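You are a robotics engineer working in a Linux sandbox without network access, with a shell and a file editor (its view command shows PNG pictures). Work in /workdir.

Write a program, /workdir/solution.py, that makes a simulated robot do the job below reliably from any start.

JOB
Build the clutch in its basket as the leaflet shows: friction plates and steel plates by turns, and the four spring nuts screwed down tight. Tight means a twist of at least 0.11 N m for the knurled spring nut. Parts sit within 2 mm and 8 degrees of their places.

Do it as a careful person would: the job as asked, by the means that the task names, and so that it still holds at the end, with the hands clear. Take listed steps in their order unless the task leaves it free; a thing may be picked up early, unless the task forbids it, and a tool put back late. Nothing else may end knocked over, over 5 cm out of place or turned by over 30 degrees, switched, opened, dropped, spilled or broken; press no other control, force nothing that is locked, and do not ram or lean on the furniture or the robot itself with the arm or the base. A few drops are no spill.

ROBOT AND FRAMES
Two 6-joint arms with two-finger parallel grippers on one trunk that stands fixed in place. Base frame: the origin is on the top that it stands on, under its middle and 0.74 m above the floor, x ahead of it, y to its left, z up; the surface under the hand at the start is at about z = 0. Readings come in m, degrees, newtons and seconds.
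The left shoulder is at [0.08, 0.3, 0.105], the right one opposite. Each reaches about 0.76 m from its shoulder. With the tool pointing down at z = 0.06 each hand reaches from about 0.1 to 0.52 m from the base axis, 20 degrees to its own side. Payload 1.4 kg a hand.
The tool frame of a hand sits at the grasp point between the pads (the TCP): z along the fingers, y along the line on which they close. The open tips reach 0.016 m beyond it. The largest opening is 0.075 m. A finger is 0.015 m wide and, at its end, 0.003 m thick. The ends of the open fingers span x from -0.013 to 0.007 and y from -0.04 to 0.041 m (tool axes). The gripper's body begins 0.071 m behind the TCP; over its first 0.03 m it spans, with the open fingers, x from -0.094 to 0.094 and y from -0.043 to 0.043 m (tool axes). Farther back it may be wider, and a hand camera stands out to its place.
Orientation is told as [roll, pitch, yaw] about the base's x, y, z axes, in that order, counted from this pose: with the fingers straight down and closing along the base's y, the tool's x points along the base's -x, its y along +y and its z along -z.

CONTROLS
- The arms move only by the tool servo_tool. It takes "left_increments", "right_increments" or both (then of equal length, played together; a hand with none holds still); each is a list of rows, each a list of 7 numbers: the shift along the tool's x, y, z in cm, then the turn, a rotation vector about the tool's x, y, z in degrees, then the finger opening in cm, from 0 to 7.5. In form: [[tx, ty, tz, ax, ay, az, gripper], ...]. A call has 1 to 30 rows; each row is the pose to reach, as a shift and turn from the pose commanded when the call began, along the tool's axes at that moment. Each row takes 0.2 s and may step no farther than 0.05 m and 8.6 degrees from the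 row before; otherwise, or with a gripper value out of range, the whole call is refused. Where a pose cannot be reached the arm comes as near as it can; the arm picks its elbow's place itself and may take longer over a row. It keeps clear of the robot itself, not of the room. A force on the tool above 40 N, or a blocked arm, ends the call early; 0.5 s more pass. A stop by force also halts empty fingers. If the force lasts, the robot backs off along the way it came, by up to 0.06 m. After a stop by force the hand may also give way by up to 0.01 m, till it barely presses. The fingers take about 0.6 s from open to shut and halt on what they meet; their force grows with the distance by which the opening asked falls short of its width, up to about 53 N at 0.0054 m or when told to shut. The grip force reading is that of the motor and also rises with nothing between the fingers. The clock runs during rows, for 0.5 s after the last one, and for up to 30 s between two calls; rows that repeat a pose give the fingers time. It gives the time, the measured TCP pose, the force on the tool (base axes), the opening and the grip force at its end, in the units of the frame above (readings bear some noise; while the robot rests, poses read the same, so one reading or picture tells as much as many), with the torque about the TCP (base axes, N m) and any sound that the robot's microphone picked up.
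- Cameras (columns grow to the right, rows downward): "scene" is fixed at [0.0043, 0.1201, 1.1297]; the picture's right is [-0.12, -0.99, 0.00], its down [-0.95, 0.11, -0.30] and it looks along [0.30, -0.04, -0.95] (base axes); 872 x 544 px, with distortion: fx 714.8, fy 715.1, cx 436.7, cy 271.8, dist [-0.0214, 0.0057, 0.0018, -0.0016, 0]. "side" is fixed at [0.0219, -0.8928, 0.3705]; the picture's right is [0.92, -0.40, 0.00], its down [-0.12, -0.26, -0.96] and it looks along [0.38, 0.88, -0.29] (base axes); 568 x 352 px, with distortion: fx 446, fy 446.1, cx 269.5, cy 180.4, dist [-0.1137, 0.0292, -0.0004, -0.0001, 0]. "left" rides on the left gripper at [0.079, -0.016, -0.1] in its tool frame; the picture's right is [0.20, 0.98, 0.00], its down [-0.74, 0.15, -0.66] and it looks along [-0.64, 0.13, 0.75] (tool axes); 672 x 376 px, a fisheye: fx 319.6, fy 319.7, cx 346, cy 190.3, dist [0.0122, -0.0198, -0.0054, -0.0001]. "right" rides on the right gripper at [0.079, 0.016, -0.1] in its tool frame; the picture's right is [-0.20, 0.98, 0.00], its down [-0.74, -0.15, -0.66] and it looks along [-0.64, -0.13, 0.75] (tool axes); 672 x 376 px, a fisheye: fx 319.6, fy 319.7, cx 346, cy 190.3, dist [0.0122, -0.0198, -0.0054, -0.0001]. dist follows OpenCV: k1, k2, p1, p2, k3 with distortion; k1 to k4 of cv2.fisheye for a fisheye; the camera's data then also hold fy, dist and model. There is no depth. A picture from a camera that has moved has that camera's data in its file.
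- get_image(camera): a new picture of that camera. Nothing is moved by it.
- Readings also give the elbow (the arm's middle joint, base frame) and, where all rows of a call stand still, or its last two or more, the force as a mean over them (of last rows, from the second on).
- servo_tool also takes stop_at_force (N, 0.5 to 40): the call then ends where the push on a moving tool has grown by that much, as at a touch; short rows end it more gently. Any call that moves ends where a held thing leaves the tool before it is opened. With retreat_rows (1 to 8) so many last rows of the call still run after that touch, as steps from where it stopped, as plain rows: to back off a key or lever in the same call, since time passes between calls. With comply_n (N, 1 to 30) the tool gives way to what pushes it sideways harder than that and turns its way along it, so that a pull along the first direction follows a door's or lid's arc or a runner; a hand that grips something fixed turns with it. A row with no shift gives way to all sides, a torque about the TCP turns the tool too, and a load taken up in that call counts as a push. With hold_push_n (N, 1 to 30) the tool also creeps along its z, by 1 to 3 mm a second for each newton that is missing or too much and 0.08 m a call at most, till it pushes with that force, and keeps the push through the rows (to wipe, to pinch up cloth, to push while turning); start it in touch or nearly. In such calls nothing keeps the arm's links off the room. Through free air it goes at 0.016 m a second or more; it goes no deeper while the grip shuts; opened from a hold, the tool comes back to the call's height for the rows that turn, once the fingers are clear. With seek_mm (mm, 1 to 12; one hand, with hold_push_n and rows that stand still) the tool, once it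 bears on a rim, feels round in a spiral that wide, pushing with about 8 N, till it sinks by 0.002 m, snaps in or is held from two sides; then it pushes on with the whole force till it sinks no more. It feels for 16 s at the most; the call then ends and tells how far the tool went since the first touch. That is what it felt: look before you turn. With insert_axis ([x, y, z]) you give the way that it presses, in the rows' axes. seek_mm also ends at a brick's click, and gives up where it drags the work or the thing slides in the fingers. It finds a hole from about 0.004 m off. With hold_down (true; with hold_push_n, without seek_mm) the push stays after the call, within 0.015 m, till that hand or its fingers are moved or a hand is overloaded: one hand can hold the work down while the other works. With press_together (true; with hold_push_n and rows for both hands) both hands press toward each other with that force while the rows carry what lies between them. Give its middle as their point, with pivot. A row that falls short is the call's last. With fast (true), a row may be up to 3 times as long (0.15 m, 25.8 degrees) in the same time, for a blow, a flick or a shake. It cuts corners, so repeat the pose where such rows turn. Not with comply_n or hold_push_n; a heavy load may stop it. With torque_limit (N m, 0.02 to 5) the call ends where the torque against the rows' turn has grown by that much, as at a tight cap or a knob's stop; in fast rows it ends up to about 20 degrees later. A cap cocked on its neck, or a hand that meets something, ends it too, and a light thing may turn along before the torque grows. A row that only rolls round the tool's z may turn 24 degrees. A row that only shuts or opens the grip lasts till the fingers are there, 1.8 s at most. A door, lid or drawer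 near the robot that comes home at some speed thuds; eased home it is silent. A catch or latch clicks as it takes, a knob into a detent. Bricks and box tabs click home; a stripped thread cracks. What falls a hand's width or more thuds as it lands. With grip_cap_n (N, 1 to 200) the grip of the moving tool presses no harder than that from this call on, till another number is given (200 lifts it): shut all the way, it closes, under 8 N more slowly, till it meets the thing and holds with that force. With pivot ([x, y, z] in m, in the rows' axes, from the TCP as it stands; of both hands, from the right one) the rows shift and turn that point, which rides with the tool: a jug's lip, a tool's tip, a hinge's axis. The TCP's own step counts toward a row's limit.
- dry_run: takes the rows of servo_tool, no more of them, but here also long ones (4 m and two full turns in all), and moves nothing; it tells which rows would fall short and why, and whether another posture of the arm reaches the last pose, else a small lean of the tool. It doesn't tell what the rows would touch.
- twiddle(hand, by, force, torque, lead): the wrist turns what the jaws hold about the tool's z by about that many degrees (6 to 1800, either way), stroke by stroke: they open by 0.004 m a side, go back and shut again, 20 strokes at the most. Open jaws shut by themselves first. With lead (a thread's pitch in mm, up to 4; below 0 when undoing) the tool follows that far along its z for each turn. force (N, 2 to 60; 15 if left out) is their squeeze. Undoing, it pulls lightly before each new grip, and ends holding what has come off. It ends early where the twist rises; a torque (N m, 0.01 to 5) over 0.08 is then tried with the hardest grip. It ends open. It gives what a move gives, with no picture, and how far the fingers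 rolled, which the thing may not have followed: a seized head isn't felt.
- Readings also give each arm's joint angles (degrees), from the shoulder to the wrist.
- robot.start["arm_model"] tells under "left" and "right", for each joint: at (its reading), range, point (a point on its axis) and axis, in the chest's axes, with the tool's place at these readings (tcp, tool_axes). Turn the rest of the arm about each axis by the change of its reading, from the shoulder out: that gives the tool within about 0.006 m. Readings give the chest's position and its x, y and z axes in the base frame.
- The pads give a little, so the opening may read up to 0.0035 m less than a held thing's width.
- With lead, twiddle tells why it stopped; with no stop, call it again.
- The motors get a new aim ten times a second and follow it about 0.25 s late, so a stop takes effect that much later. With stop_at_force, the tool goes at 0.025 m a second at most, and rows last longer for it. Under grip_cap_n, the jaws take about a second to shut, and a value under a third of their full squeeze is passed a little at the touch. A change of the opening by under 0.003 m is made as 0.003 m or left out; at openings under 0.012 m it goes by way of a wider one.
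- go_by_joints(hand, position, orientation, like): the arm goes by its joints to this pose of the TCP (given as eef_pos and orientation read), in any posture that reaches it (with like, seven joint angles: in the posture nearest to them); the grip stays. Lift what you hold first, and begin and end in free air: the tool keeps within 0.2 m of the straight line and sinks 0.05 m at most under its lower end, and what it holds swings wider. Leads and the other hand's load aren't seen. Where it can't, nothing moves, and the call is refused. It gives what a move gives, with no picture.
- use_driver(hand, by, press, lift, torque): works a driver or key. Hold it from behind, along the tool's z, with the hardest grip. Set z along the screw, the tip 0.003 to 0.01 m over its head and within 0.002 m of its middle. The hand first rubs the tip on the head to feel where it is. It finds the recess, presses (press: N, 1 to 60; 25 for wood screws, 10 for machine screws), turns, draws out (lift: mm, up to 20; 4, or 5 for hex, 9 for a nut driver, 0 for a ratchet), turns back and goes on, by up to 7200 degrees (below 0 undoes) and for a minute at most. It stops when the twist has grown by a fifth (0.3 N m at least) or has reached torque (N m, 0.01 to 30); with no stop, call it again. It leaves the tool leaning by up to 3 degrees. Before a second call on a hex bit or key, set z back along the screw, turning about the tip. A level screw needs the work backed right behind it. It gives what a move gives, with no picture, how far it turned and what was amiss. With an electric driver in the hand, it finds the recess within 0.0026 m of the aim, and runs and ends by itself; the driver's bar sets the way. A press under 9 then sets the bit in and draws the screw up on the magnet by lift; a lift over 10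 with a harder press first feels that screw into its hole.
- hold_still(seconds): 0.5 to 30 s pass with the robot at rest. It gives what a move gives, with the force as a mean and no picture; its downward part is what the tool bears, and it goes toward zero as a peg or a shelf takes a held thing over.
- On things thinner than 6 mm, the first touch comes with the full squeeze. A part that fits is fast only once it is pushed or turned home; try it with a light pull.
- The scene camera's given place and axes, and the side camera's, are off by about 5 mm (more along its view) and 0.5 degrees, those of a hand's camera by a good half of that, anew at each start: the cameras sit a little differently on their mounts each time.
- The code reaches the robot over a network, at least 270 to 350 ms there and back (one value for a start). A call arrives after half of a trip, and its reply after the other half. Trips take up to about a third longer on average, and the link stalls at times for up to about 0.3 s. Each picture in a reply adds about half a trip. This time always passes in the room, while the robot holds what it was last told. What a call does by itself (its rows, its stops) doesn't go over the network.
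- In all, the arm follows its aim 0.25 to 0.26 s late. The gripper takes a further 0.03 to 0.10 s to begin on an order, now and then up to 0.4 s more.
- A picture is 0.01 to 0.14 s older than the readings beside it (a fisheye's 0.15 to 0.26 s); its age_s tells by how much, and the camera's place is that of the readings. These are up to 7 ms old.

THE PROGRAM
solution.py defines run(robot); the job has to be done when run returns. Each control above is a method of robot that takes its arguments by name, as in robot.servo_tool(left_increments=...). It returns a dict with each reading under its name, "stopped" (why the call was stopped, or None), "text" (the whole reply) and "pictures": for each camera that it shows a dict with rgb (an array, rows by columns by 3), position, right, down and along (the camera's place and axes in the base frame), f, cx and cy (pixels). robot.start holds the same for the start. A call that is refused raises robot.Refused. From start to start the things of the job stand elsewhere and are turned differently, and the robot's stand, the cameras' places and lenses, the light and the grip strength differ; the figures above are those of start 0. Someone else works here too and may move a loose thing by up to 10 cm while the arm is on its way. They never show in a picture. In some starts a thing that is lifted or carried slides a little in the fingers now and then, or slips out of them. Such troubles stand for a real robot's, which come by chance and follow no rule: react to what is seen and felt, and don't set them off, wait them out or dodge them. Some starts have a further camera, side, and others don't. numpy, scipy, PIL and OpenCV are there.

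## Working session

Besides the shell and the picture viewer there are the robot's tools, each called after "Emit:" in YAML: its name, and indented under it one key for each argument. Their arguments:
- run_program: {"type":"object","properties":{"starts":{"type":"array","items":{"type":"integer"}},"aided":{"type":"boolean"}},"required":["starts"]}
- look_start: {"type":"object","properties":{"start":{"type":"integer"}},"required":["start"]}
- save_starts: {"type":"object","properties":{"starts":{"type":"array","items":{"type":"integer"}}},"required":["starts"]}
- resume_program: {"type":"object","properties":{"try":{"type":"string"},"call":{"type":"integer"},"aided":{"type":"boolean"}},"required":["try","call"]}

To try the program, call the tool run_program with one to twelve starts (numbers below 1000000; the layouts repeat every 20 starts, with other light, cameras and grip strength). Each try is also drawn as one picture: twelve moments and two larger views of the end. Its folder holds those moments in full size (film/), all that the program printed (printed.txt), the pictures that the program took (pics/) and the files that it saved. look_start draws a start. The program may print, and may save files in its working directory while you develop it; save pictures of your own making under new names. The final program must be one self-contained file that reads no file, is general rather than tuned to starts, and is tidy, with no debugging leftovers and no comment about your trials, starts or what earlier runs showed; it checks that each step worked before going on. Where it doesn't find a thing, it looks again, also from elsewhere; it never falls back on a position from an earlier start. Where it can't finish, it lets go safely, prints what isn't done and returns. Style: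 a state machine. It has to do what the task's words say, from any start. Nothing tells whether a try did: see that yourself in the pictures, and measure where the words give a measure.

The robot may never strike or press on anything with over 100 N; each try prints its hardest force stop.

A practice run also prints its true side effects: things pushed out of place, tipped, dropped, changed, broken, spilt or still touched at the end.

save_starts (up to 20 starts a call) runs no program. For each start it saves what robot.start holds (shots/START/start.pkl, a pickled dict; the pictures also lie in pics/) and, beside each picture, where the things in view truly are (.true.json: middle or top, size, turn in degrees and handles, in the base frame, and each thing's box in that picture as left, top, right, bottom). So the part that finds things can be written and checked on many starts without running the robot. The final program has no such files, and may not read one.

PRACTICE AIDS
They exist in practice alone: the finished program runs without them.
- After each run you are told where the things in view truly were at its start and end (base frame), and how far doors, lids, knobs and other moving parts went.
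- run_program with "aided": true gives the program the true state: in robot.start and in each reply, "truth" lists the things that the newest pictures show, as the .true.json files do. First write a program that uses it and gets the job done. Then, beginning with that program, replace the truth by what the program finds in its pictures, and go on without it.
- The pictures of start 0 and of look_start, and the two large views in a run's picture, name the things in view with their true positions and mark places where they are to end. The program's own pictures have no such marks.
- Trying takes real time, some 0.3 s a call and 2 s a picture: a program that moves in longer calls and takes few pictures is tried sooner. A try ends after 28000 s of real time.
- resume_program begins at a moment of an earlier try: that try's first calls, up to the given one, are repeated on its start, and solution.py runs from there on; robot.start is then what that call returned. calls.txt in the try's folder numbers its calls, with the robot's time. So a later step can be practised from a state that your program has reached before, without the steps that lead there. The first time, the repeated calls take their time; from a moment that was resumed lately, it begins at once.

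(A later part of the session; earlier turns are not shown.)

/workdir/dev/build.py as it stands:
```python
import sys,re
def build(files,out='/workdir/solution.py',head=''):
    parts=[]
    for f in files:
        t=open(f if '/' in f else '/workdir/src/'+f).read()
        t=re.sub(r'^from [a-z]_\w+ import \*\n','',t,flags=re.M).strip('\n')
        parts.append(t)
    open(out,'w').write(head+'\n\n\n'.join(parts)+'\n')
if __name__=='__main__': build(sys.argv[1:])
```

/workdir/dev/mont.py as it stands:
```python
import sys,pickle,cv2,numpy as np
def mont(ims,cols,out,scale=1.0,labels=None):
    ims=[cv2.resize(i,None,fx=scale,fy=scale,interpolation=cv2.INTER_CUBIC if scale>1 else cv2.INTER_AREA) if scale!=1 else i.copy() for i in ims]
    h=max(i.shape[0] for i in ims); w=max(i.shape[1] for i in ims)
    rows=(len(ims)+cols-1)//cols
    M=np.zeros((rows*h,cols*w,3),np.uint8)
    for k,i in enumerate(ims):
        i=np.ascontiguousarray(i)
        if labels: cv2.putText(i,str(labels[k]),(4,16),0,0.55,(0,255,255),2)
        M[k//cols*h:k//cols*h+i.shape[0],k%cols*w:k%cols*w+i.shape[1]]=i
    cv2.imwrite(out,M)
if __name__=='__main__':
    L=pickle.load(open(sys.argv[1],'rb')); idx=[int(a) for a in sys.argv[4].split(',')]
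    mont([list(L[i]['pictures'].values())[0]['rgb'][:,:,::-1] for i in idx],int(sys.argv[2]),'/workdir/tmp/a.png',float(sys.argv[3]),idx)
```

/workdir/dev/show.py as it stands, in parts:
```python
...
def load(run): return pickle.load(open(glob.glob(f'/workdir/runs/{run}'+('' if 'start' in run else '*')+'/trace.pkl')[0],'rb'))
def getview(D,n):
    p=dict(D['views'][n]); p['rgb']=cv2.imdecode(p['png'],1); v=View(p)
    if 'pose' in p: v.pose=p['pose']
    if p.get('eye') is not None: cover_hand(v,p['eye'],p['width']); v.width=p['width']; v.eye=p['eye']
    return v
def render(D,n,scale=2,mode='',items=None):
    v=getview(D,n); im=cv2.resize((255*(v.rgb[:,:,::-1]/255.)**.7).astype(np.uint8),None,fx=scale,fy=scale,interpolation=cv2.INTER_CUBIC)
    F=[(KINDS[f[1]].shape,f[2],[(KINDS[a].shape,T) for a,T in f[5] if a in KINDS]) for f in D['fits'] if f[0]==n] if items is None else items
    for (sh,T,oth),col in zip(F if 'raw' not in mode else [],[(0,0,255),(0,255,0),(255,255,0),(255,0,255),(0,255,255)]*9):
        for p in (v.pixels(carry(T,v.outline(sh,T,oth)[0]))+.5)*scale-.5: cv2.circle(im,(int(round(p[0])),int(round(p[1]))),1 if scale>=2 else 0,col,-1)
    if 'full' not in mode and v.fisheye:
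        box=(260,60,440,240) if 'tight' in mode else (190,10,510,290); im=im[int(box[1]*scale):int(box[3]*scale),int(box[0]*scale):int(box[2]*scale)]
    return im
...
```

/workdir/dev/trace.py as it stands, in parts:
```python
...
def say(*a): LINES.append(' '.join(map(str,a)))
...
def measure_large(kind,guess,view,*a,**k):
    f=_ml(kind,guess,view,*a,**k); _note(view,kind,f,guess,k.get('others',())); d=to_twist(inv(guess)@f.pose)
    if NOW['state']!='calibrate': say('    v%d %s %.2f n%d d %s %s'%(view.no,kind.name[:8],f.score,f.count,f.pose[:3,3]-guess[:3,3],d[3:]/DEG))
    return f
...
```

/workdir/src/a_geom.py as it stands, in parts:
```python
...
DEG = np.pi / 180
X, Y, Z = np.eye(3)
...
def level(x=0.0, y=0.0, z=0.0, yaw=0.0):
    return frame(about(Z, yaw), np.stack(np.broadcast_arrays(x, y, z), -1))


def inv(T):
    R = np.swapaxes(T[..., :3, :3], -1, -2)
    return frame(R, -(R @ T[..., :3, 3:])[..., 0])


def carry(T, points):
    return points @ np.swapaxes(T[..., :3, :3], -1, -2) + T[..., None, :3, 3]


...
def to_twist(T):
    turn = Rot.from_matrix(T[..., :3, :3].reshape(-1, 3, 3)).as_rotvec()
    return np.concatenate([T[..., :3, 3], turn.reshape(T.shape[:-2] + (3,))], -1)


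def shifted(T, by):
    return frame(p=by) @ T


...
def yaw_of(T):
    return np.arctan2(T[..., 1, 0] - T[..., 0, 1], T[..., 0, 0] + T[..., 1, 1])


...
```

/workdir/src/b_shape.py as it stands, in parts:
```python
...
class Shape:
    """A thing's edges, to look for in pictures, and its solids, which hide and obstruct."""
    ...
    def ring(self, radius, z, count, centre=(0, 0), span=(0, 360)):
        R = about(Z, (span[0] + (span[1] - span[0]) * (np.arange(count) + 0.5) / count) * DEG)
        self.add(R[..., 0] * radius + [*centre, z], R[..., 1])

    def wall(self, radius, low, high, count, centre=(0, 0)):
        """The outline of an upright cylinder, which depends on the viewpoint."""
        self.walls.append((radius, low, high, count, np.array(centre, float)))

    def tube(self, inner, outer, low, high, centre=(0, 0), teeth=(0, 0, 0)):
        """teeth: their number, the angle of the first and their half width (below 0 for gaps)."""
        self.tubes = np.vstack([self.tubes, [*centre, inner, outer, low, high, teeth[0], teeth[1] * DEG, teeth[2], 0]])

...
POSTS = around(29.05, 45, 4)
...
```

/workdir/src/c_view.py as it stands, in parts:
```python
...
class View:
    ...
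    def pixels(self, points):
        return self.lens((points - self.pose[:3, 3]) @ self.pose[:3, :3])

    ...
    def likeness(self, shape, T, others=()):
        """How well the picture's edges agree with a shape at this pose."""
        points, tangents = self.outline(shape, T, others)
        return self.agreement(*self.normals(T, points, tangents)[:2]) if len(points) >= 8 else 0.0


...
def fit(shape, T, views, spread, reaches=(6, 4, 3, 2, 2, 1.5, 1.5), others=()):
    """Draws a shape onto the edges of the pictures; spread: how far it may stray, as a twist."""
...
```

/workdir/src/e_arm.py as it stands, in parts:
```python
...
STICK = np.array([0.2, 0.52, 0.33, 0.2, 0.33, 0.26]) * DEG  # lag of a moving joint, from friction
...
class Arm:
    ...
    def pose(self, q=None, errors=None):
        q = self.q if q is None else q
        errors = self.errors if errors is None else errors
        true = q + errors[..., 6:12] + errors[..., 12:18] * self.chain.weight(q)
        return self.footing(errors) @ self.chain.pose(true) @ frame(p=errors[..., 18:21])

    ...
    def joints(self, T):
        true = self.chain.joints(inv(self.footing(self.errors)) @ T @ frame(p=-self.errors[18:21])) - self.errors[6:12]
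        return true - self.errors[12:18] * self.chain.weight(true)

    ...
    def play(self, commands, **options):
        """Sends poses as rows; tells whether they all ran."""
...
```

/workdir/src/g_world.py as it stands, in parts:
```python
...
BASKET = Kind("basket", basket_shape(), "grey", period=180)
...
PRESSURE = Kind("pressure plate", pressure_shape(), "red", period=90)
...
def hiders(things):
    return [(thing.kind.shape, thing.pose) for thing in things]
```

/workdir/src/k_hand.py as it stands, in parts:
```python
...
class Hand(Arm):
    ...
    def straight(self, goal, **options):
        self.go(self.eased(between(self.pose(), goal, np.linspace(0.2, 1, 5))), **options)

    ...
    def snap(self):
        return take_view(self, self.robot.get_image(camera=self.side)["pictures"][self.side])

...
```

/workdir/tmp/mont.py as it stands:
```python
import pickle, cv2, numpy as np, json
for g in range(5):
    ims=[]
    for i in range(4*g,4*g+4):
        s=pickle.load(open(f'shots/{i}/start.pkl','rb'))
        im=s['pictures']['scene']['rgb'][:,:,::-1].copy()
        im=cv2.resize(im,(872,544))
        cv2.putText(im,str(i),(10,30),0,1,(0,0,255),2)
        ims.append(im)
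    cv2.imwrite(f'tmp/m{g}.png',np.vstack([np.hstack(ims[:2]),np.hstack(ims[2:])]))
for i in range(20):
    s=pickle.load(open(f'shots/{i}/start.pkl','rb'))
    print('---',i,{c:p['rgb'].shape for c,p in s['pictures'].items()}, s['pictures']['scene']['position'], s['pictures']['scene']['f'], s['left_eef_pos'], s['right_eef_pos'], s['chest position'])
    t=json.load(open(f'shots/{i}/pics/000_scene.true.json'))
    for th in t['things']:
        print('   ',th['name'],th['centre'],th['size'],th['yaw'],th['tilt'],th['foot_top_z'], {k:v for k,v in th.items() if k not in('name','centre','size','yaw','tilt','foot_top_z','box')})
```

Emit:
resume_program:
  try: "014_start0"
  call: 1053

```text
start 0: the program ran to its end; ended at 2476 s after 8 calls; force stops 0; side effects: clutch hub is still touched; clutch spring is still touched; spring nut is still touched; picture: runs/015_start0/film.png
truly, at the start (base frame, m): clutch basket middle [0.31, 0.06, 0.035], turned -90.0 degrees; hub spacer middle [0.568, 0.337, 0.004], turned 127.0 degrees; clutch hub middle [0.466, 0.07, 0.032], turned -87.0 degrees; friction plate middle [0.286, 0.476, 0.019], turned -92.0 degrees; steel plate middle [0.296, -0.182, 0.018], turned -89.0 degrees; friction plate middle [0.28, 0.332, 0.019], turned -92.0 degrees; steel plate middle [0.298, -0.326, 0.018], turned -89.0 degrees; friction plate middle [0.43, 0.471, 0.019], turned -92.0 degrees; steel plate middle [0.44, -0.18, 0.018], turned -89.0 degrees; friction plate middle [0.424, 0.327, 0.019], turned -92.0 degrees; red pressure plate middle [0.441, -0.401, 0.021], turned -87.0 degrees; lifter bearing middle [0.497, -0.023, 0.006], turned -103.0 degrees; lifter pin middle [0.322, -0.05, 0.013], turned -128.0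 degrees; clutch spring middle [0.224, 0.222, 0.02], turned -34.0 degrees; clutch spring middle [0.203, 0.059, 0.011], turned 91.0 degrees; clutch spring middle [0.315, 0.21, 0.02], turned -26.0 degrees
truly, at the end (base frame, m): clutch basket middle [0.31, 0.06, 0.035], turned -90.0 degrees; hub spacer middle [0.31, 0.06, 0.036], turned 44.0 degrees; clutch hub middle [0.31, 0.06, 0.072], turned -85.0 degrees; steel plate middle [0.31, 0.06, 0.048], turned -177.0 degrees; friction plate middle [0.311, 0.06, 0.051], turned -90.0 degrees; steel plate middle [0.31, 0.06, 0.053], turned -176.0 degrees; friction plate middle [0.31, 0.06, 0.061], turned -90.0 degrees; steel plate middle [0.31, 0.061, 0.059], turned -175.0 degrees; friction plate middle [0.311, 0.06, 0.056], turned -90.0 degrees; red pressure plate middle [0.311, 0.06, 0.075], turned 5.0 degrees; lifter bearing middle [0.311, 0.06, 0.087], turned 169.0 degrees; lifter pin middle [0.31, 0.06, 0.093], turned 18.0 degrees; clutch spring middle [0.329, 0.081, 0.082], turned -169.0 degrees; clutch spring middle [0.291, 0.038, 0.082], turned 46.0 degrees; clutch spring middle [0.288, 0.078, 0.082], turned 46.0 degrees; clutch spring middle [0.333, 0.041, 0.082], turned -140.0 degrees
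pose [298.5  81.8 120.4] nut [298.7  81.2 107.3] lean 2.2265825675420343 q [ -48.4  -83.9   85.8   90.    -0.8 -114.1]
{'stopped': None, 'time': 2396.4, 'fingers rolled': 2.0, 'strokes': 2}
time: 2396.4
left_eef_pos: [0.2896, 0.0963, 0.1042]
left_orientation: [-1.6, -0.4, -166.9]
left_wrist_force: [0.2, -0.3, -0.8]
left_mean force: [0.6, 0.01, -0.23]
left_torque: [0.01, 0.02, 0.01]
left_gripper_width: 0.0749
left_finger_force: 0.0
left_joint angles: [49.1, 4.2, 0.0, 105.0, 72.4, 90.4, -117.8]
left_elbow: [0.0861, 0.2699, 0.368]
right_eef_pos: [0.0173, -0.5367, 0.1713]
right_orientation: [-2.7, -8.4, -96.8]
right_wrist_force: [-0.4, -0.1, 0.1]
right_mean force: [0.05, 0.22, -0.08]
r
pose [293.8  84.9 106.7] q [ -49.1  -85.8   91.2   86.2    0.4 -117.8] 74.89999999999999
{'stopped': 'the grip shut on nothing', 'time': 2472.2, 'fingers rolled': 2.0, 'strokes': 2}

pose [309.3  65.4 108.5] q [ -49.2  -80.1   84.2   87.2   -0.3 -113.6] 52.5
{'stopped': 'the jaws are shut, and hold nothing', 'time': 2475.1, 'fingers rolled': 0.0, 'strokes': 0}

pose [309.4  65.4 108.5] q [ -49.1  -80.1   84.2   87.2   -0.3 -113.6] 52.5
```

```bash
cd /workdir; cat runs/015_start0/moves.txt | cut -c1-260 | grep -v "^left\|^right\|^chest"; tail -9 runs/015_start0/calls.txt | cut -c1-300; python3 dev/show.py 015_start0:0,1,2,3 4 1.3 raw
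```

```text
1054 t2336.5 lower servo l r8 g0.00 [294.3  93.2 118. ] [-1.4, -1.5, -162.5] w 18.5 ff 53 F [2.9, -0.9, 1.6] M [0.0, 0.06, 0.04]  LAG [-0.5 -0.   0.6] q [-0.3 -0.9  1.  -0.9  0.5 -0. ] sag [ 0.2 -0.1 -0.1 -0.1 -0.1  0. ]
1056 t2396.4 lower twidd l r0 g0.00 [289.6  96.3 104.2] [-1.6, -0.4, -166.9] w 74.9 ff 0 F [0.2, -0.3, -0.8] M [0.01, 0.02, 0.01] time: 2396.4
fingers rolled: 2.0
strokes: 2
1058 t2472.2 lower twidd l r0 g0.00 [305.1  76.8 106. ] [-1.1, -0.8, -162.7] w 52.5 ff 15 F [-0.5, -0.1, -0.8] M [0.02, 0.06, 0.03] time: 2472.2
fingers rolled: 2.0
strokes: 2
stopped: the grip shut on nothing
1060 t2475.1 lower twidd l r0 g0.00 [305.2  76.8 106. ] [-1.1, -0.8, -162.7] w 52.5 ff 18 F [0.1, 0.2, -0.8] M [0.02, -0.05, 0.04] time: 2475.1
fingers rolled: 0.0
strokes: 0
stopped: the jaws are shut, and hold nothing
1053 2333.7 s get_image
1054 2336.5 s servo_tool
1055 2336.8 s get_image
1056 2396.4 s twiddle
1057 2396.8 s get_image
1058 2472.2 s twiddle
1059 2472.6 s get_image
1060 2475.1 s twiddle
1061 2475.4 s get_image
```

View /workdir/tmp/a.png

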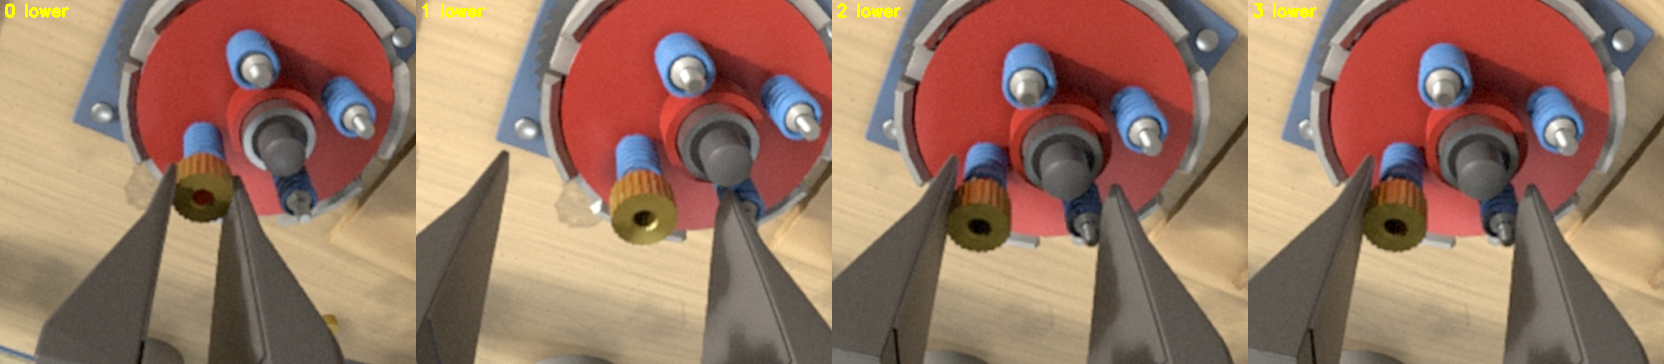

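View /workdir/runs/015_start0/film.png

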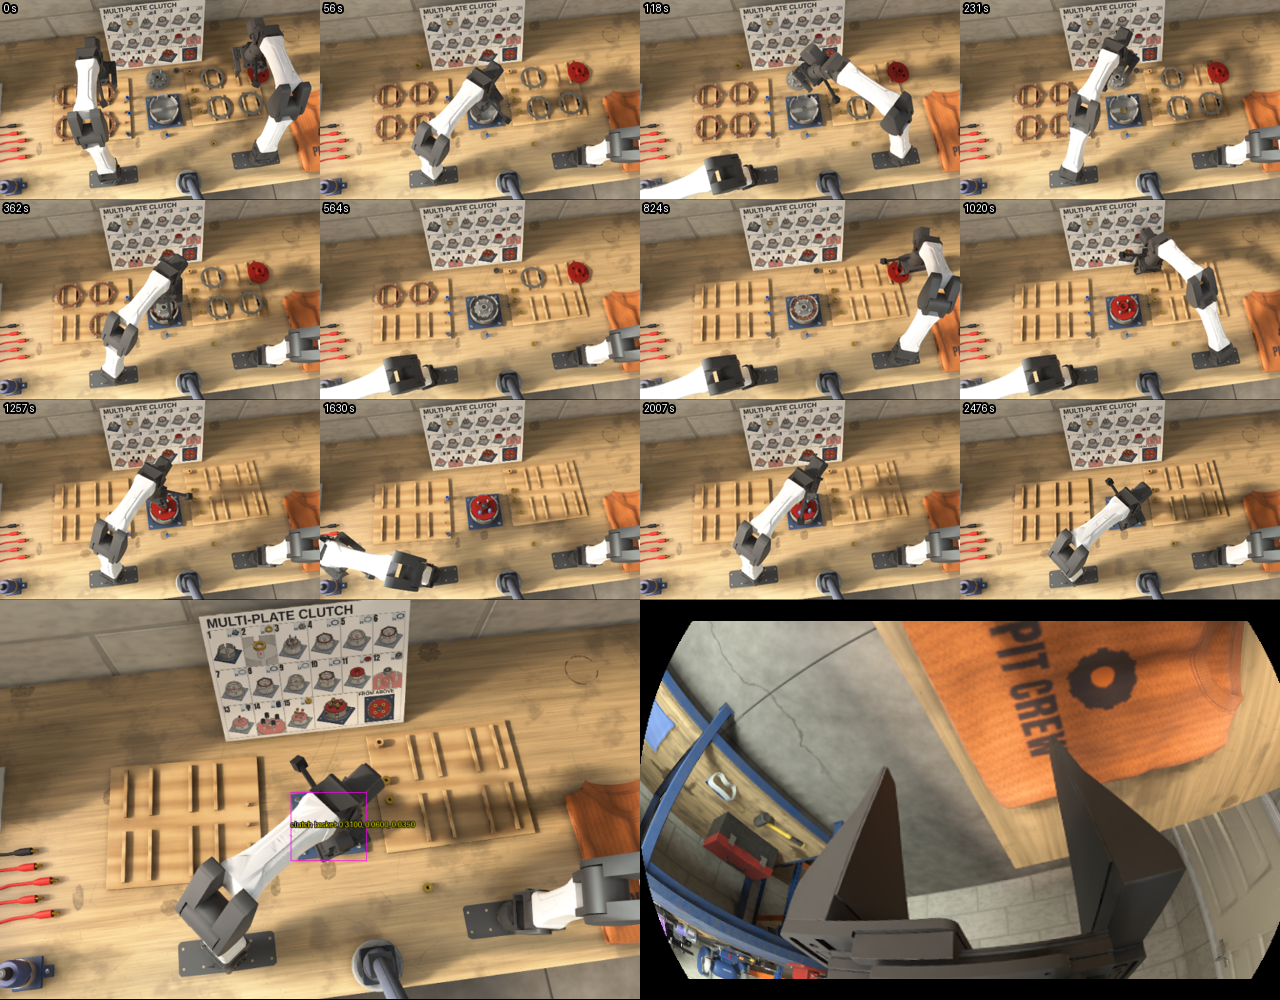

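```bash
cd /workdir; cat > tmp/p.py <<'E'
import sys; sys.path[:0]=['/workdir/src','/workdir/dev']
from show import *
D=load('014_start0')
print(robot:=None)
ims=[]
for n in (101,110,126,131,149,200):
    v=getview(D,n)
    B=next(f[2] for f in D['fits'] if f[0]==n and f[1]=='basket')
    s=Shape()
    for post in POSTS:
        s.wall(4.94, 31, 55, 12, post); s.ring(4.94,56.5,12,post); s.wall(2.55,56.5,62,4,post); s.ring(1.55,64,6,post)
        s.tube(0,4.94,25,56.5,post); s.tube(0,2.55,56,63,post)
    oth=[(PRESSURE.shape,B@level(z=62.6))]
    sc=[(v.likeness(s,B@level(z=40,yaw=y*DEG),oth),y) for y in np.arange(-15,15,1)]
    y=max(sc)[1]; f=fit(s,B@level(z=40,yaw=y*DEG),[v],[.1,.1,.1,.001,.001,.05],(3,2,1.5,1.5),oth)
    p=fit(PRESSURE.shape,B@level(z=62.6,yaw=y*DEG),[v],[1,1,3,.01,.01,.001],(3,2,1.5,1.5),[(BASKET.shape,B),(s,f.pose)])
    print(n,max(sc),f.score,yaw_of(inv(B)@f.pose)/DEG,p.score,to_twist(inv(B)@p.pose))
    im=render(D,n,5,'full',[(s,f.pose,oth),(PRESSURE.shape,p.pose,[(BASKET.shape,B)])])
    c=(v.pixels(carry(B,Z[None]*85))[0]*5).astype(int); c=np.maximum(c,330)
    ims.append(im[c[1]-330:c[1]+330,c[0]-330:c[0]+330])
mont(ims,3,'/workdir/tmp/a.png')
E
python3 tmp/p.py; python3 -c "
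import pickle,numpy as np
s=pickle.load(open('shots/0/start.pkl','rb')); print(s['arm_model']['left']['range'], s['arm_model']['left']['at'])"
```

```text
None
101 (np.float32(0.23889917), np.int64(4)) 0.5325687075547114 4.171999346396702 0.6966071978747963 [ 0.72 -0.72 63.43  0.   -0.    0.07]
110 (np.float32(0.22910593), np.int64(4)) 0.4399009523939443 3.97139697537554 0.6470683664527618 [ 0.92 -0.56 63.62  0.    0.    0.07]
126 (np.float32(0.25317103), np.int64(5)) 0.4413577789268368 5.247539687389608 0.5647491701605637 [ 0.47 -0.11 63.65  0.01 -0.    0.09]
131 (np.float32(0.23016457), np.int64(3)) 0.4633687987322445 3.6818139148704767 0.6025727099593482 [ 1.01 -0.3  62.97  0.   -0.    0.05]
149 (np.float32(0.1821182), np.int64(4)) 0.3914963040617457 3.820233000813956 0.6417606764058906 [ 0.79 -0.38 62.82  0.   -0.    0.07]
200 (np.float32(0.124215566), np.int64(5)) 0.33307452044428554 4.106789212504824 0.5072811913613267 [ 1.16 -0.24 62.94 -0.    0.    0.09]
[[-148.0, 173.0], [-88.0, 118.0], [0.0, 0.0], [2.0, 175.0], [-88.0, 88.0], [2.0, 178.0], [-118.0, 118.0]] [0.47, 25.34, 0.0, 74.86, 80.8, 89.61, 0.47]
```

View /workdir/tmp/a.png

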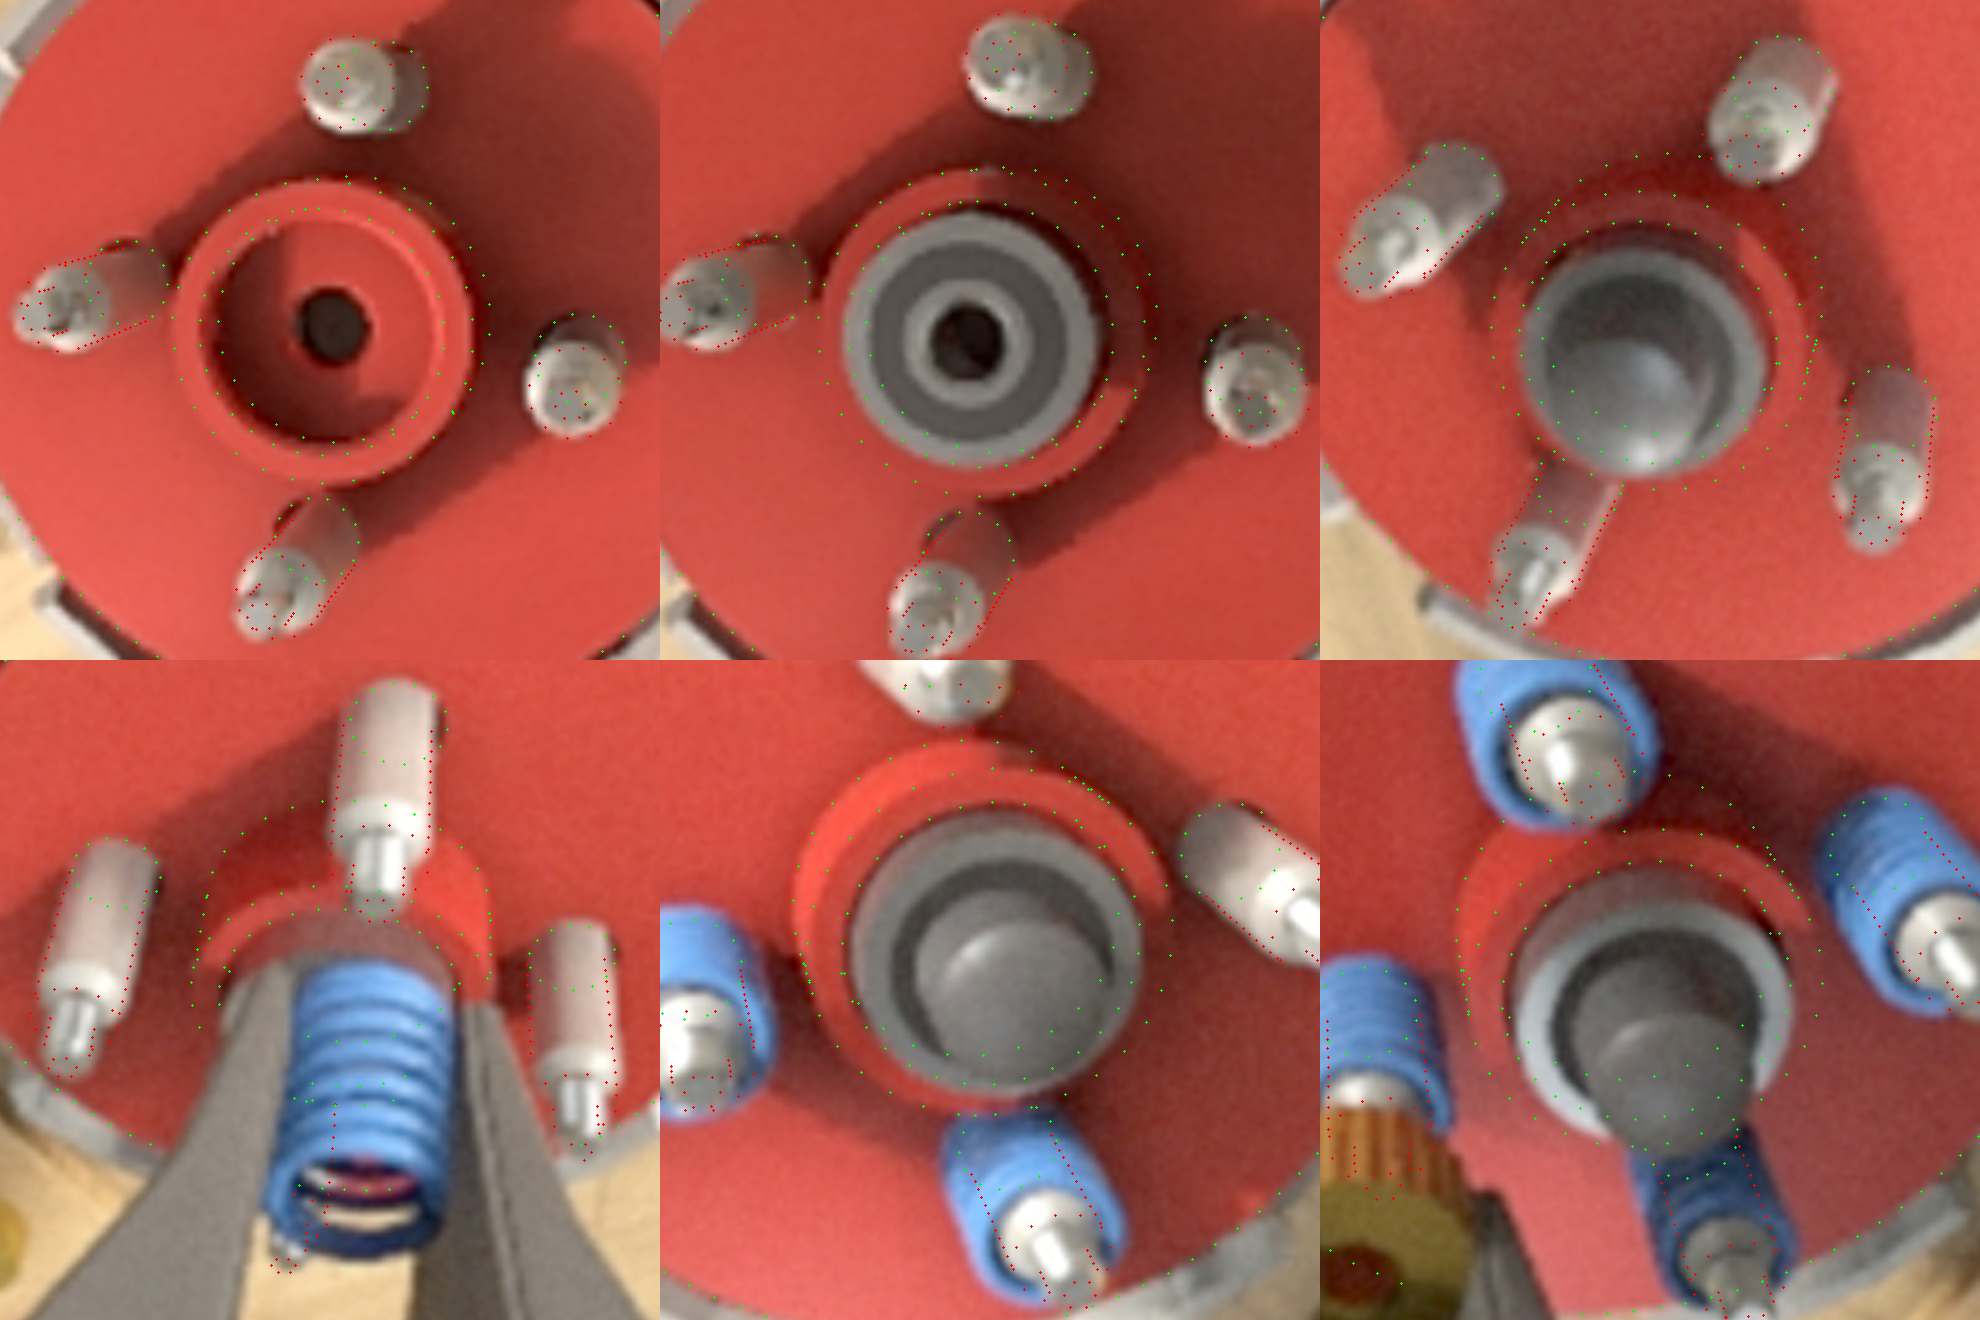

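```bash
cd /workdir; awk '$1>=975 && $1<=1012' runs/014_start0/moves.txt | sed -E 's/ servo//; s/ff [0-9]+ //; s/M \[[^]]*\]//; s/w [0-9.]+ //; s/g0.00//' | cut -c1-200; awk '$1>=138 && $1<=163' runs/014_start2/moves.txt | sed -E 's/ servo//; s/ff [0-9]+ //; s/M \[[^]]*\]//; s/g0.00//' | cut -c1-200
```

```text
975 t2187.8 align l r13  [290.5  93.7 146.6] [-3.1, -0.7, -159.0] F [1.4, -2.4, 1.5]   LAG [-0.7  2.   1. ] q [ 0.1 -0.4  0.2  0.2  0.1 -0.2] sag [-0.1 -0.2 -0.4  0.2  0.1  0.1]
976 t2189.9 align l r6  [289.3  92.7 134.8] [-3.4, -1.0, -159.0] F [-0.6, -1.0, 1.3]   LAG [-0.2 -0.5 -2.9] q [ 0.1  0.3  0.2 -0.2 -0.4 -0.2] sag [-0.1 -0.2 -0.4  0.2  0.1  0.1]
978 t2193.3 align l r9  [293.7  94.9 122.7] [-3.0, -2.3, -160.6] F [-0.5, -0.4, 0.6]   LAG [ 0.7  0.4 -3.4] q [ 0.6  0.4  0.2 -0.2 -0.7 -0.9] sag [-0.  -0.2 -0.2  0.  -0.  -0. ]
979 t2195.0 align l r4  [294.5  95.5 127.4] [-2.9, -2.7, -161.0] F [-1.6, 0.4, -2.0]   LAG [ 1.  -0.6  2.1] q [ 0.4  0.2 -0.8  0.5 -0.5 -0.4] sag [ 0.2 -0.1 -0.1  0.  -0.2 -0.4]
980 t2197.2 align l r7  [294.7  95.1 122.5] [-2.8, -2.6, -160.8] F [0.0, -1.0, 0.7]   LAG [-0.4  0.5 -1.8] q [ 0.1  0.   0.3 -0.2 -0.2 -0.1] sag [ 0.2 -0.1 -0.1  0.  -0.2 -0.4]
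981 t2198.9 align l r4  [294.3  95.4 127.9] [-2.9, -2.7, -160.9] F [-2.4, 2.4, -2.4]   LAG [ 0.9 -0.2  2. ] q [ 0.2  0.1 -0.6  0.4 -0.2 -0.3] sag [ 0.2 -0.1 -0.   0.  -0.2 -0.4]
982 t2201.2 align l r7  [294.3  95.1 122.5] [-2.8, -2.7, -160.9] F [-0.3, -0.5, 1.7]   LAG [ 0.   1.1 -2.1] q [ 0.2  0.1  0.4 -0.2 -0.1 -0. ] sag [ 0.2 -0.1 -0.   0.  -0.2 -0.4]
983 t2202.8 align l r4  [294.1  96.3 126.9] [-3.0, -2.8, -160.8] F [-1.6, 1.1, -1.5]   LAG [ 1.4 -0.3  2. ] q [ 0.1  0.3 -0.8  0.5  0.1  0.1] sag [ 0.2 -0.1  0.  -0.  -0.2 -0.3]
984 t2205.1 align l r7  [294.2  95.3 120.8] [-2.9, -2.7, -160.9] F [1.4, -1.0, 0.3]   LAG [-0.3  0.7 -1.6] q [0.  0.2 0.1 0.  0.  0.1] sag [ 0.2 -0.1  0.  -0.  -0.2 -0.3]
986 t2207.7 align l r5  [296.4  94.3 128.5] [-3.1, -2.8, -163.9] F [-3.1, 1.0, -1.7]   LAG [1.7 0.  0.3] q [ 0.   0.2 -0.3  0.   0.4 -0.1] sag [ 0.2 -0.1 -0.1  0.1 -0.2 -0.2]
987 t2209.9 align l r7  [295.8  94.8 123.4] [-3.2, -2.7, -163.6] F [1.2, -2.3, 1.5]   LAG [ 0.2 -0.1  0.8] q [-0.1 -0.7  0.7 -0.8  0.3  0. ] sag [ 0.2 -0.1 -0.1  0.1 -0.2 -0.2]
988 t2211.6 align l r4  [296.3  94.  128.3] [-2.8, -2.6, -164.1] F [-1.3, 1.5, -2.9]   LAG [ 0.9 -1.1  3.9] q [-0.3 -0.4 -0.4  0.1  0.5 -0. ] sag [ 0.1 -0.2  0.2 -0.3 -0.  -0.2]
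989 t2213.9 align l r7  [295.7  93.7 119.9] [-3.0, -2.6, -164.1] F [1.0, -0.6, 0.9]   LAG [ 0.8  0.1 -1.7] q [-0.1  0.3  0.1 -0.2  0.4  0.3] sag [ 0.1 -0.2  0.2 -0.3 -0.  -0.2]
990 t2215.8 align l r5  [297.3  94.  130.1] [-2.7, -2.4, -163.8] F [-2.1, 2.4, -1.3]   LAG [1.2 0.2 1.1] q [-0.1  0.1 -0.2  0.   0.5  0.4] sag [ 0.1 -0.2 -0.1 -0.1  0.1 -0.1]
991 t2218.2 align l r8  [296.   92.9 123.2] [-2.8, -2.4, -163.9] F [0.4, 0.4, 1.7]   LAG [ 0.8  0.9 -3.9] q [-0.   0.4  0.5 -0.5  0.4  0.1] sag [ 0.1 -0.2 -0.1 -0.1  0.1 -0.1]
992 t2219.9 align l r4  [296.8  93.8 127.8] [-3.1, -2.5, -163.7] F [-2.2, 2.5, -3.2]   LAG [2.3 0.8 1. ] q [ 0.3  0.  -0.2  0.   0.3 -0.4] sag [ 0.1 -0.1  0.1 -0.2  0.1 -0.1]
993 t2222.1 align l r7  [296.3  93.5 123.1] [-3.0, -2.5, -163.8] F [2.0, -2.7, 1.7]   LAG [0.3 0.5 0.3] q [-0.  -0.7  0.8 -0.8  0.2 -0.3] sag [ 0.1 -0.1  0.1 -0.2  0.1 -0.1]
995 t2224.7 align l r5  [296.4  90.4 127. ] [-2.7, -2.5, -160.5] F [-2.5, 3.6, -1.9]   LAG [ 0.2 -0.7 -0. ] q [ 0.1  0.3 -0.4  0.2 -0.3  0.2] sag [ 0.1 -0.2  0.3 -0.4  0.1 -0.1]
996 t2226.9 align l r7  [296.9  91.8 120. ] [-2.8, -2.5, -160.3] F [1.2, -1.9, 0.7]   LAG [ 0.6  0.6 -0.5] q [ 0.2 -0.1  0.2 -0.2 -0.1 -0.1] sag [ 0.1 -0.2  0.3 -0.4  0.1 -0.1]
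997 t2228.8 align l r5  [296.5  90.6 127.3] [-2.7, -2.5, -160.4] F [-1.1, 1.9, -2.2]   LAG [ 0.3 -1.   2.1] q [ 0.   0.1 -0.6  0.4 -0.2 -0.1] sag [ 0.1 -0.2  0.1 -0.2  0.1 -0.1]
998 t2231.1 align l r7  [296.6  92.  120.5] [-2.9, -2.6, -160.3] F [0.7, -2.6, 2.1]   LAG [ 0.7 -0.2  0.1] q [ 0.1 -0.1  0.1 -0.3 -0.1 -0.2] sag [ 0.1 -0.2  0.1 -0.2  0.1 -0.1]
999 t2232.9 align l r5  [297.   90.3 128.3] [-2.6, -2.5, -160.4] F [-2.3, 2.0, -3.2]   LAG [-0.  -0.9  2.8] q [-0.1 -0.1 -0.5  0.3 -0.  -0.1] sag [ 0.  -0.2 -0.1 -0.1  0.1 -0.1]
1000 t2235.2 align l r7  [296.7  91.5 120.9] [-2.8, -2.5, -160.3] F [1.3, -2.0, 0.8]   LAG [ 0.4 -0.4  1.4] q [ 0.  -0.3  0.  -0.1 -0.  -0.1] sag [ 0.  -0.2 -0.1 -0.1  0.1 -0.1]
1001 t2236.9 align l r4  [297.4  90.4 129. ] [-2.5, -2.4, -160.3] F [-1.8, 0.9, -3.0]   LAG [-0.1 -0.9  2.1] q [-0.   0.1 -0.6  0.5 -0.2 -0.3] sag [ 0.  -0.2 -0.2 -0.   0.1 -0.1]
1002 t2239.1 align l r7  [297.2  90.5 123.2] [-2.5, -2.4, -160.5] F [1.7, -0.7, 1.1]   LAG [-0.5 -0.1 -1.8] q [ 0.   0.1  0.3 -0.2 -0.1 -0.2] sag [ 0.  -0.2 -0.2 -0.   0.1 -0.1]
1003 t2240.8 align l r4  [296.3  91.1 128.6] [-2.7, -2.5, -160.0] F [-1.2, 2.2, -2.0]   LAG [ 1.  -0.8  0.4] q [ 0.1  0.4 -0.6  0.3 -0.1 -0.3] sag [ 0.  -0.2 -0.1 -0.   0.1 -0. ]
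1004 t2243.0 align l r7  [296.4  91.3 121.3] [-2.8, -2.5, -160.2] F [0.9, -1.1, 0.4]   LAG [ 0.6  0.1 -1.1] q [ 0.1  0.1  0.1 -0.1 -0.  -0.5] sag [ 0.  -0.2 -0.1 -0.   0.1 -0. ]
1006 t2245.4 align l r4  [297.3  92.1 130. ] [-2.2, -2.6, -160.9] F [-2.5, 1.3, -2.1]   LAG [ 0.6 -0.   4.5] q [ 0.2 -0.8 -0.1 -0.1 -0.3 -0.3] sag [ 0.  -0.2 -0.2  0.1  0.1 -0.2]
1007 t2247.9 align l r8  [296.9  92.6 123.1] [-2.2, -2.5, -160.8] F [2.0, -2.5, 0.8]   LAG [-0.   0.2  1.4] q [ 0.1 -0.6  0.4 -0.4 -0.2  0.1] sag [ 0.  -0.2 -0.2  0.1  0.1 -0.2]
1008 t2249.5 align l r4  [297.6  91.5 128.2] [-1.9, -2.5, -160.9] F [-1.6, 1.0, -2.5]   LAG [0.4 0.  1.1] q [ 0.2  0.2 -0.5  0.5 -0.2 -0.2] sag [ 0.  -0.2 -0.  -0.1  0.1 -0.2]
1009 t2251.8 align l r7  [296.7  92.8 120.3] [-2.2, -2.6, -160.7] F [0.5, -0.9, 1.1]   LAG [ 0.7  0.  -0.1] q [ 0.1  0.1 -0.1 -0.   0.  -0. ] sag [ 0.  -0.2 -0.  -0.1  0.1 -0.2]
1010 t2253.6 align l r5  [297.2  91.7 129.6] [-2.0, -2.5, -160.8] F [0.2, 1.5, -0.5]   LAG [ 1.2 -0.3  0.6] q [ 0.2  0.2 -0.4  0.2 -0.1 -0.5] sag [ 0.  -0.2 -0.3  0.   0.1 -0.2]
1011 t2256.1 align l r8  [297.2  92.5 121.7] [-2.2, -2.6, -160.8] F [0.3, -1.1, 0.9]   LAG [ 0.5  0.1 -0.3] q [ 0.1 -0.1  0.2 -0.2 -0.1 -0.3] sag [ 0.  -0.2 -0.3  0.   0.1 -0.2]
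138 t361.1 align l r23  [208.7  56.9 138.5] [0.8, 6.4, -97.0] w 17.4 F [0.4, -0.8, 0.2]   LAG [ 0.9 -0.4 -0.6] q [-0.2  0.3 -0.2  0.1  0.5 -0.5] sag [ 0.  -0.1 -0.2  0.2 -0.1 -0.1]
139 t363.6 align l r8  [208.5  56.1  97.9] [0.6, 6.8, -97.1] w 17.4 F [0.6, -0.4, 0.7]   LAG [ 0.1  0.4 -1.7] q [-0.2  0.6 -0.1  0.2  0.4 -0. ] sag [ 0.  -0.1 -0.2  0.2 -0.1 -0.1]
141 t366.9 align l r9  [209.1  61.9  87. ] [0.9, 6.6, -98.5] w 17.4 F [0.4, -4.0, 0.7]   LAG [2.5 1.3 2.5] q [ 0.3 -0.7  0.2 -0.2  0.3 -0.6] sag [-0.  -0.  -0.4  0.3  0.1 -0.1]
143 t369.3 align l r4  [209.9  62.6  94. ] [0.8, 7.4, -98.2] w 17.4 F [-1.4, 2.9, -1.5]   LAG [ 2.1 -0.4  0.6] q [ 0.1  0.4 -0.6  0.3  0.6  0.4] sag [ 0.1 -0.1 -0.2  0.2  0.  -0.3]
144 t371.5 align l r7  [210.   62.1  88.4] [0.9, 7.4, -98.2] w 17.4 F [0.3, 1.1, 1.3]   LAG [ 0.8  0.9 -3.4] q [-0.   0.5  0.4 -0.4  0.5  0.4] sag [ 0.1 -0.1 -0.2  0.2  0.  -0.3]
145 t373.1 align l r4  [210.7  62.1  92.5] [1.0, 7.3, -97.8] w 17.4 F [0.5, -0.1, -2.2]   LAG [1.7 0.2 6. ] q [-0.  -0.7 -0.6  0.5  0.7  0.5] sag [ 0.1 -0.1 -0.1 -0.   0.2  0.1]
146 t375.4 align l r7  [209.8  62.4  87.3] [1.3, 7.6, -97.8] w 17.4 F [1.1, 0.8, 1.8]   LAG [ 0.8  0.6 -3.1] q [ 0.   0.5  0.2 -0.3  0.3  0.2] sag [ 0.1 -0.1 -0.1 -0.   0.2  0.1]
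148 t377.7 align l r4  [209.9  60.8  93. ] [0.3, 6.5, -97.1] w 17.4 F [0.7, -2.3, -1.6]   LAG [ 0.6 -0.   5.5] q [ 0.2 -0.7 -0.6  0.5 -0.1  0.2] sag [ 0.2  0.  -0.1 -0.1  0.1 -0. ]
149 t379.9 align l r7  [209.   61.7  86.6] [0.5, 6.7, -97.3] w 17.4 F [0.6, -0.5, 0.4]   LAG [ 0.7  0.  -1.1] q [ 0.   0.4 -0.2  0.1  0.2  0.3] sag [ 0.2  0.  -0.1 -0.1  0.1 -0. ]
150 t381.8 align l r5  [210.3  60.2  95.8] [0.4, 6.4, -96.8] w 17.4 F [-2.4, 2.8, -2.5]   LAG [-0.   0.1  3.7] q [ 0.1 -0.7 -0.1  0.2 -0.2  0. ] sag [ 0.2  0.  -0.3  0.1 -0.   0.1]
151 t384.3 align l r8  [208.8  60.5  87.5] [0.4, 6.6, -97.1] w 17.4 F [0.9, -0.9, 0.9]   LAG [ 1.3  0.8 -1.1] q [ 0.1  0.2  0.1 -0.   0.3 -0.4] sag [ 0.2  0.  -0.3  0.1 -0.   0.1]
152 t386.0 align l r4  [210.6  60.3  96. ] [0.4, 6.6, -96.9] w 17.4 F [-1.0, 1.1, -2.4]   LAG [1.2 0.8 3.9] q [ 0.2 -0.9  0.1  0.   0.  -0.4] sag [ 0.3 -0.  -0.3  0.2 -0.  -0.1]
153 t388.4 align l r8  [209.6  60.2  90.7] [0.4, 6.6, -97.0] w 17.4 F [1.2, -2.2, -0.4]   LAG [-0.2  1.  -1.5] q [ 0.  -0.5  0.9 -0.7 -0.  -0.3] sag [ 0.3 -0.  -0.3  0.2 -0.  -0.1]
154 t390.1 align l r4  [210.2  60.9  92.7] [0.3, 6.7, -96.9] w 17.4 F [-1.2, 0.0, -2.4]   LAG [0.4 0.2 5. ] q [ 0.  -1.  -0.1  0.2  0.  -0.4] sag [ 0.2 -0.   0.2 -0.2 -0.  -0.1]
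155 t392.4 align l r7  [209.3  60.8  88.1] [0.3, 6.6, -97.2] w 17.4 F [1.4, -2.1, 0.2]   LAG [-0.1  1.  -0. ] q [-0.  -0.7  0.7 -0.6  0.1 -0.1] sag [ 0.2 -0.   0.2 -0.2 -0.  -0.1]
157 t395.2 align l r6  [209.1  58.7  93.4] [0.0, 6.8, -92.9] w 17.4 F [-1.2, 2.7, -1.2]   LAG [ 1.3 -0.4 -0.5] q [ 0.4  0.3 -0.3  0.1 -0.3 -0. ] sag [ 0.2 -0.1  0.3 -0.3 -0.  -0.1]
158 t397.4 align l r7  [209.9  58.   86.9] [0.1, 6.6, -93.3] w 17.4 F [-0.3, 0.1, 1.3]   LAG [ 0.3  1.4 -3.3] q [ 0.   0.4  0.4 -0.2  0.3 -0.1] sag [ 0.2 -0.1  0.3 -0.3 -0.  -0.1]
160 t400.2 lower l r6  [209.7  59.4  84.1] [0.3, 6.8, -92.8] w 17.4 F [-0.5, 0.7, 0.8]   LAG [ 1.   0.5 -0.1] q [ 0.1 -0.   0.1 -0.1  0.3  0.2] sag [ 0.2 -0.1  0.2 -0.1 -0.   0.1]
162 t403.0 lower l r6 g2.21 [209.3  59.3  84.1] [0.3, 6.8, -92.6] w 22.6 F [0.2, 0.6, 0.1]   LAG [ 1.4  0.6 -0.1] q [ 0.1 -0.   0.1 -0.1  0.3 -0. ] sag [ 0.2 -0.1  0.2 -0.1 -0.   0.1]
163 t405.7 lower l r9 g2.21 [209.   54.9 107.1] [0.2, 6.9, -92.5] w 22.6 F [-1.3, 3.1, -1.5]   LAG [-0.9 -1.4  1. ] q [-0.2  0.2 -0.5  0.4 -0.1  0. ] sag [-0.1 -0.  -0.1 -0.  -0.1 -0. ]
```

```bash
cd /workdir; cat > tmp/e.py <<'E'
def experiment(job):
    hand=job.hand; robot=job.robot; rng=np.random.default_rng(0)
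    np.set_printoptions(precision=2)
    base=shifted(hand.pose(),12*Z)@level(yaw=-100*DEG)
    hand.straight(shifted(hand.pose(),12*Z),pace=.3); hand.straight(base)
    def vis():
        v=hand.snap(); f=measure_large(BASKET,job.built[0].pose,v,6,others=hiders(job.built[1:])); return carry(f.pose,Z[None]*100)[0]-job.built[0].at-100*Z
    for k in range(8):
        goal=shifted(base,rng.uniform(-2,2,3)); wanted=hand.joints(goal); out=[]
        for it in range(7):
            error=wanted-hand.q; lag=hand.chain.joints(hand.command)-hand.q
            edge=hand.sag+0.7*STICK*np.sign(error)
            new=np.where(error>0,np.maximum(lag,edge),np.minimum(lag,edge))
            cmd=np.where(np.abs(error)>0.03*DEG,wanted+new,hand.q+lag)
            hand.play(hand.chain.pose(np.array([cmd]*2)))
            say('  it',it,'err',(wanted-hand.q)/DEG,'lag',(cmd-hand.q)/DEG,'xyz',goal[:3,3]-hand.pose()[:3,3])
        say('CREEP',k,'vis',vis())
    for k in range(6):
        goal=shifted(base,rng.uniform(-2,2,3)); wanted=hand.joints(goal)
        for it in range(2):
            amp=np.repeat(np.linspace(1.8,0,13)*(-1)**np.arange(13),2)
            cmd=wanted+hand.sag+amp[:,None]*STICK
            hand.play(hand.chain.pose(cmd))
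            say('  it',it,'err',(wanted-hand.q)/DEG,'lag',(cmd[-1]-hand.q)/DEG,'xyz',goal[:3,3]-hand.pose()[:3,3])
            hand.sag=cmd[-1]-hand.q
        say('DITHER',k,'vis',vis())
E
python3 dev/mk.py resume=014_start0:1053 exp=tmp/e.py
```

```text
resume at (1053, 'lower', 17)
['align', 'calibrate', 'check', 'choose', 'inspect', 'lower', 'pick', 'plan', 'recover', 'set_aside', 'set_out', 'survey']
```

Emit:
resume_program:
  try: "014_start0"
  call: 1053

```text
start 0: the program ran to its end; ended at 2493 s after 84 calls; force stops 0; side effects: spring nut is still touched; picture: runs/016_start0/film.png
truly, at the start (base frame, m): clutch basket middle [0.31, 0.06, 0.035], turned -90.0 degrees; hub spacer middle [0.568, 0.337, 0.004], turned 127.0 degrees; clutch hub middle [0.466, 0.07, 0.032], turned -87.0 degrees; friction plate middle [0.286, 0.476, 0.019], turned -92.0 degrees; steel plate middle [0.296, -0.182, 0.018], turned -89.0 degrees; friction plate middle [0.28, 0.332, 0.019], turned -92.0 degrees; steel plate middle [0.298, -0.326, 0.018], turned -89.0 degrees; friction plate middle [0.43, 0.471, 0.019], turned -92.0 degrees; steel plate middle [0.44, -0.18, 0.018], turned -89.0 degrees; friction plate middle [0.424, 0.327, 0.019], turned -92.0 degrees; red pressure plate middle [0.441, -0.401, 0.021], turned -87.0 degrees; lifter bearing middle [0.497, -0.023, 0.006], turned -103.0 degrees; lifter pin middle [0.322, -0.05, 0.013], turned -128.0 degrees; clutch spring middle [0.224, 0.222, 0.02], turned -34.0 degrees; clutch spring middle [0.203, 0.059, 0.011], turned 91.0 degrees; clutch spring middle [0.315, 0.21, 0.02], turned -26.0 degrees
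truly, at the end (base frame, m): clutch basket middle [0.31, 0.06, 0.035], turned -90.0 degrees; clutch hub middle [0.31, 0.06, 0.072], turned -86.0 degrees; friction plate middle [0.31, 0.061, 0.046], turned -90.0 degrees; friction plate middle [0.31, 0.061, 0.051], turned -90.0 degrees; friction plate middle [0.31, 0.06, 0.061], turned -91.0 degrees; friction plate middle [0.31, 0.061, 0.056], turned -90.0 degrees; red pressure plate middle [0.31, 0.061, 0.075], turned 4.0 degrees; lifter bearing middle [0.31, 0.061, 0.087], turned 153.0 degrees; lifter pin middle [0.31, 0.061, 0.093], turned 89.0 degrees; clutch spring middle [0.329, 0.083, 0.082], turned -169.0 degrees; clutch spring middle [0.291, 0.038, 0.082], turned 36.0 degrees; clutch spring middle [0.288, 0.079, 0.082], turned 47.0 degrees; clutch spring middle [0.332, 0.042, 0.082], turned -140.0 degrees; knurled spring nut middle [0.142, -0.133, 0.006], turned -79.0 degrees; knurled spring nut middle [0.287, 0.082, 0.126], turned -29.0 degrees; knurled spring nut middle [0.343, -0.084, 0.015], turned -89.0 degrees
```

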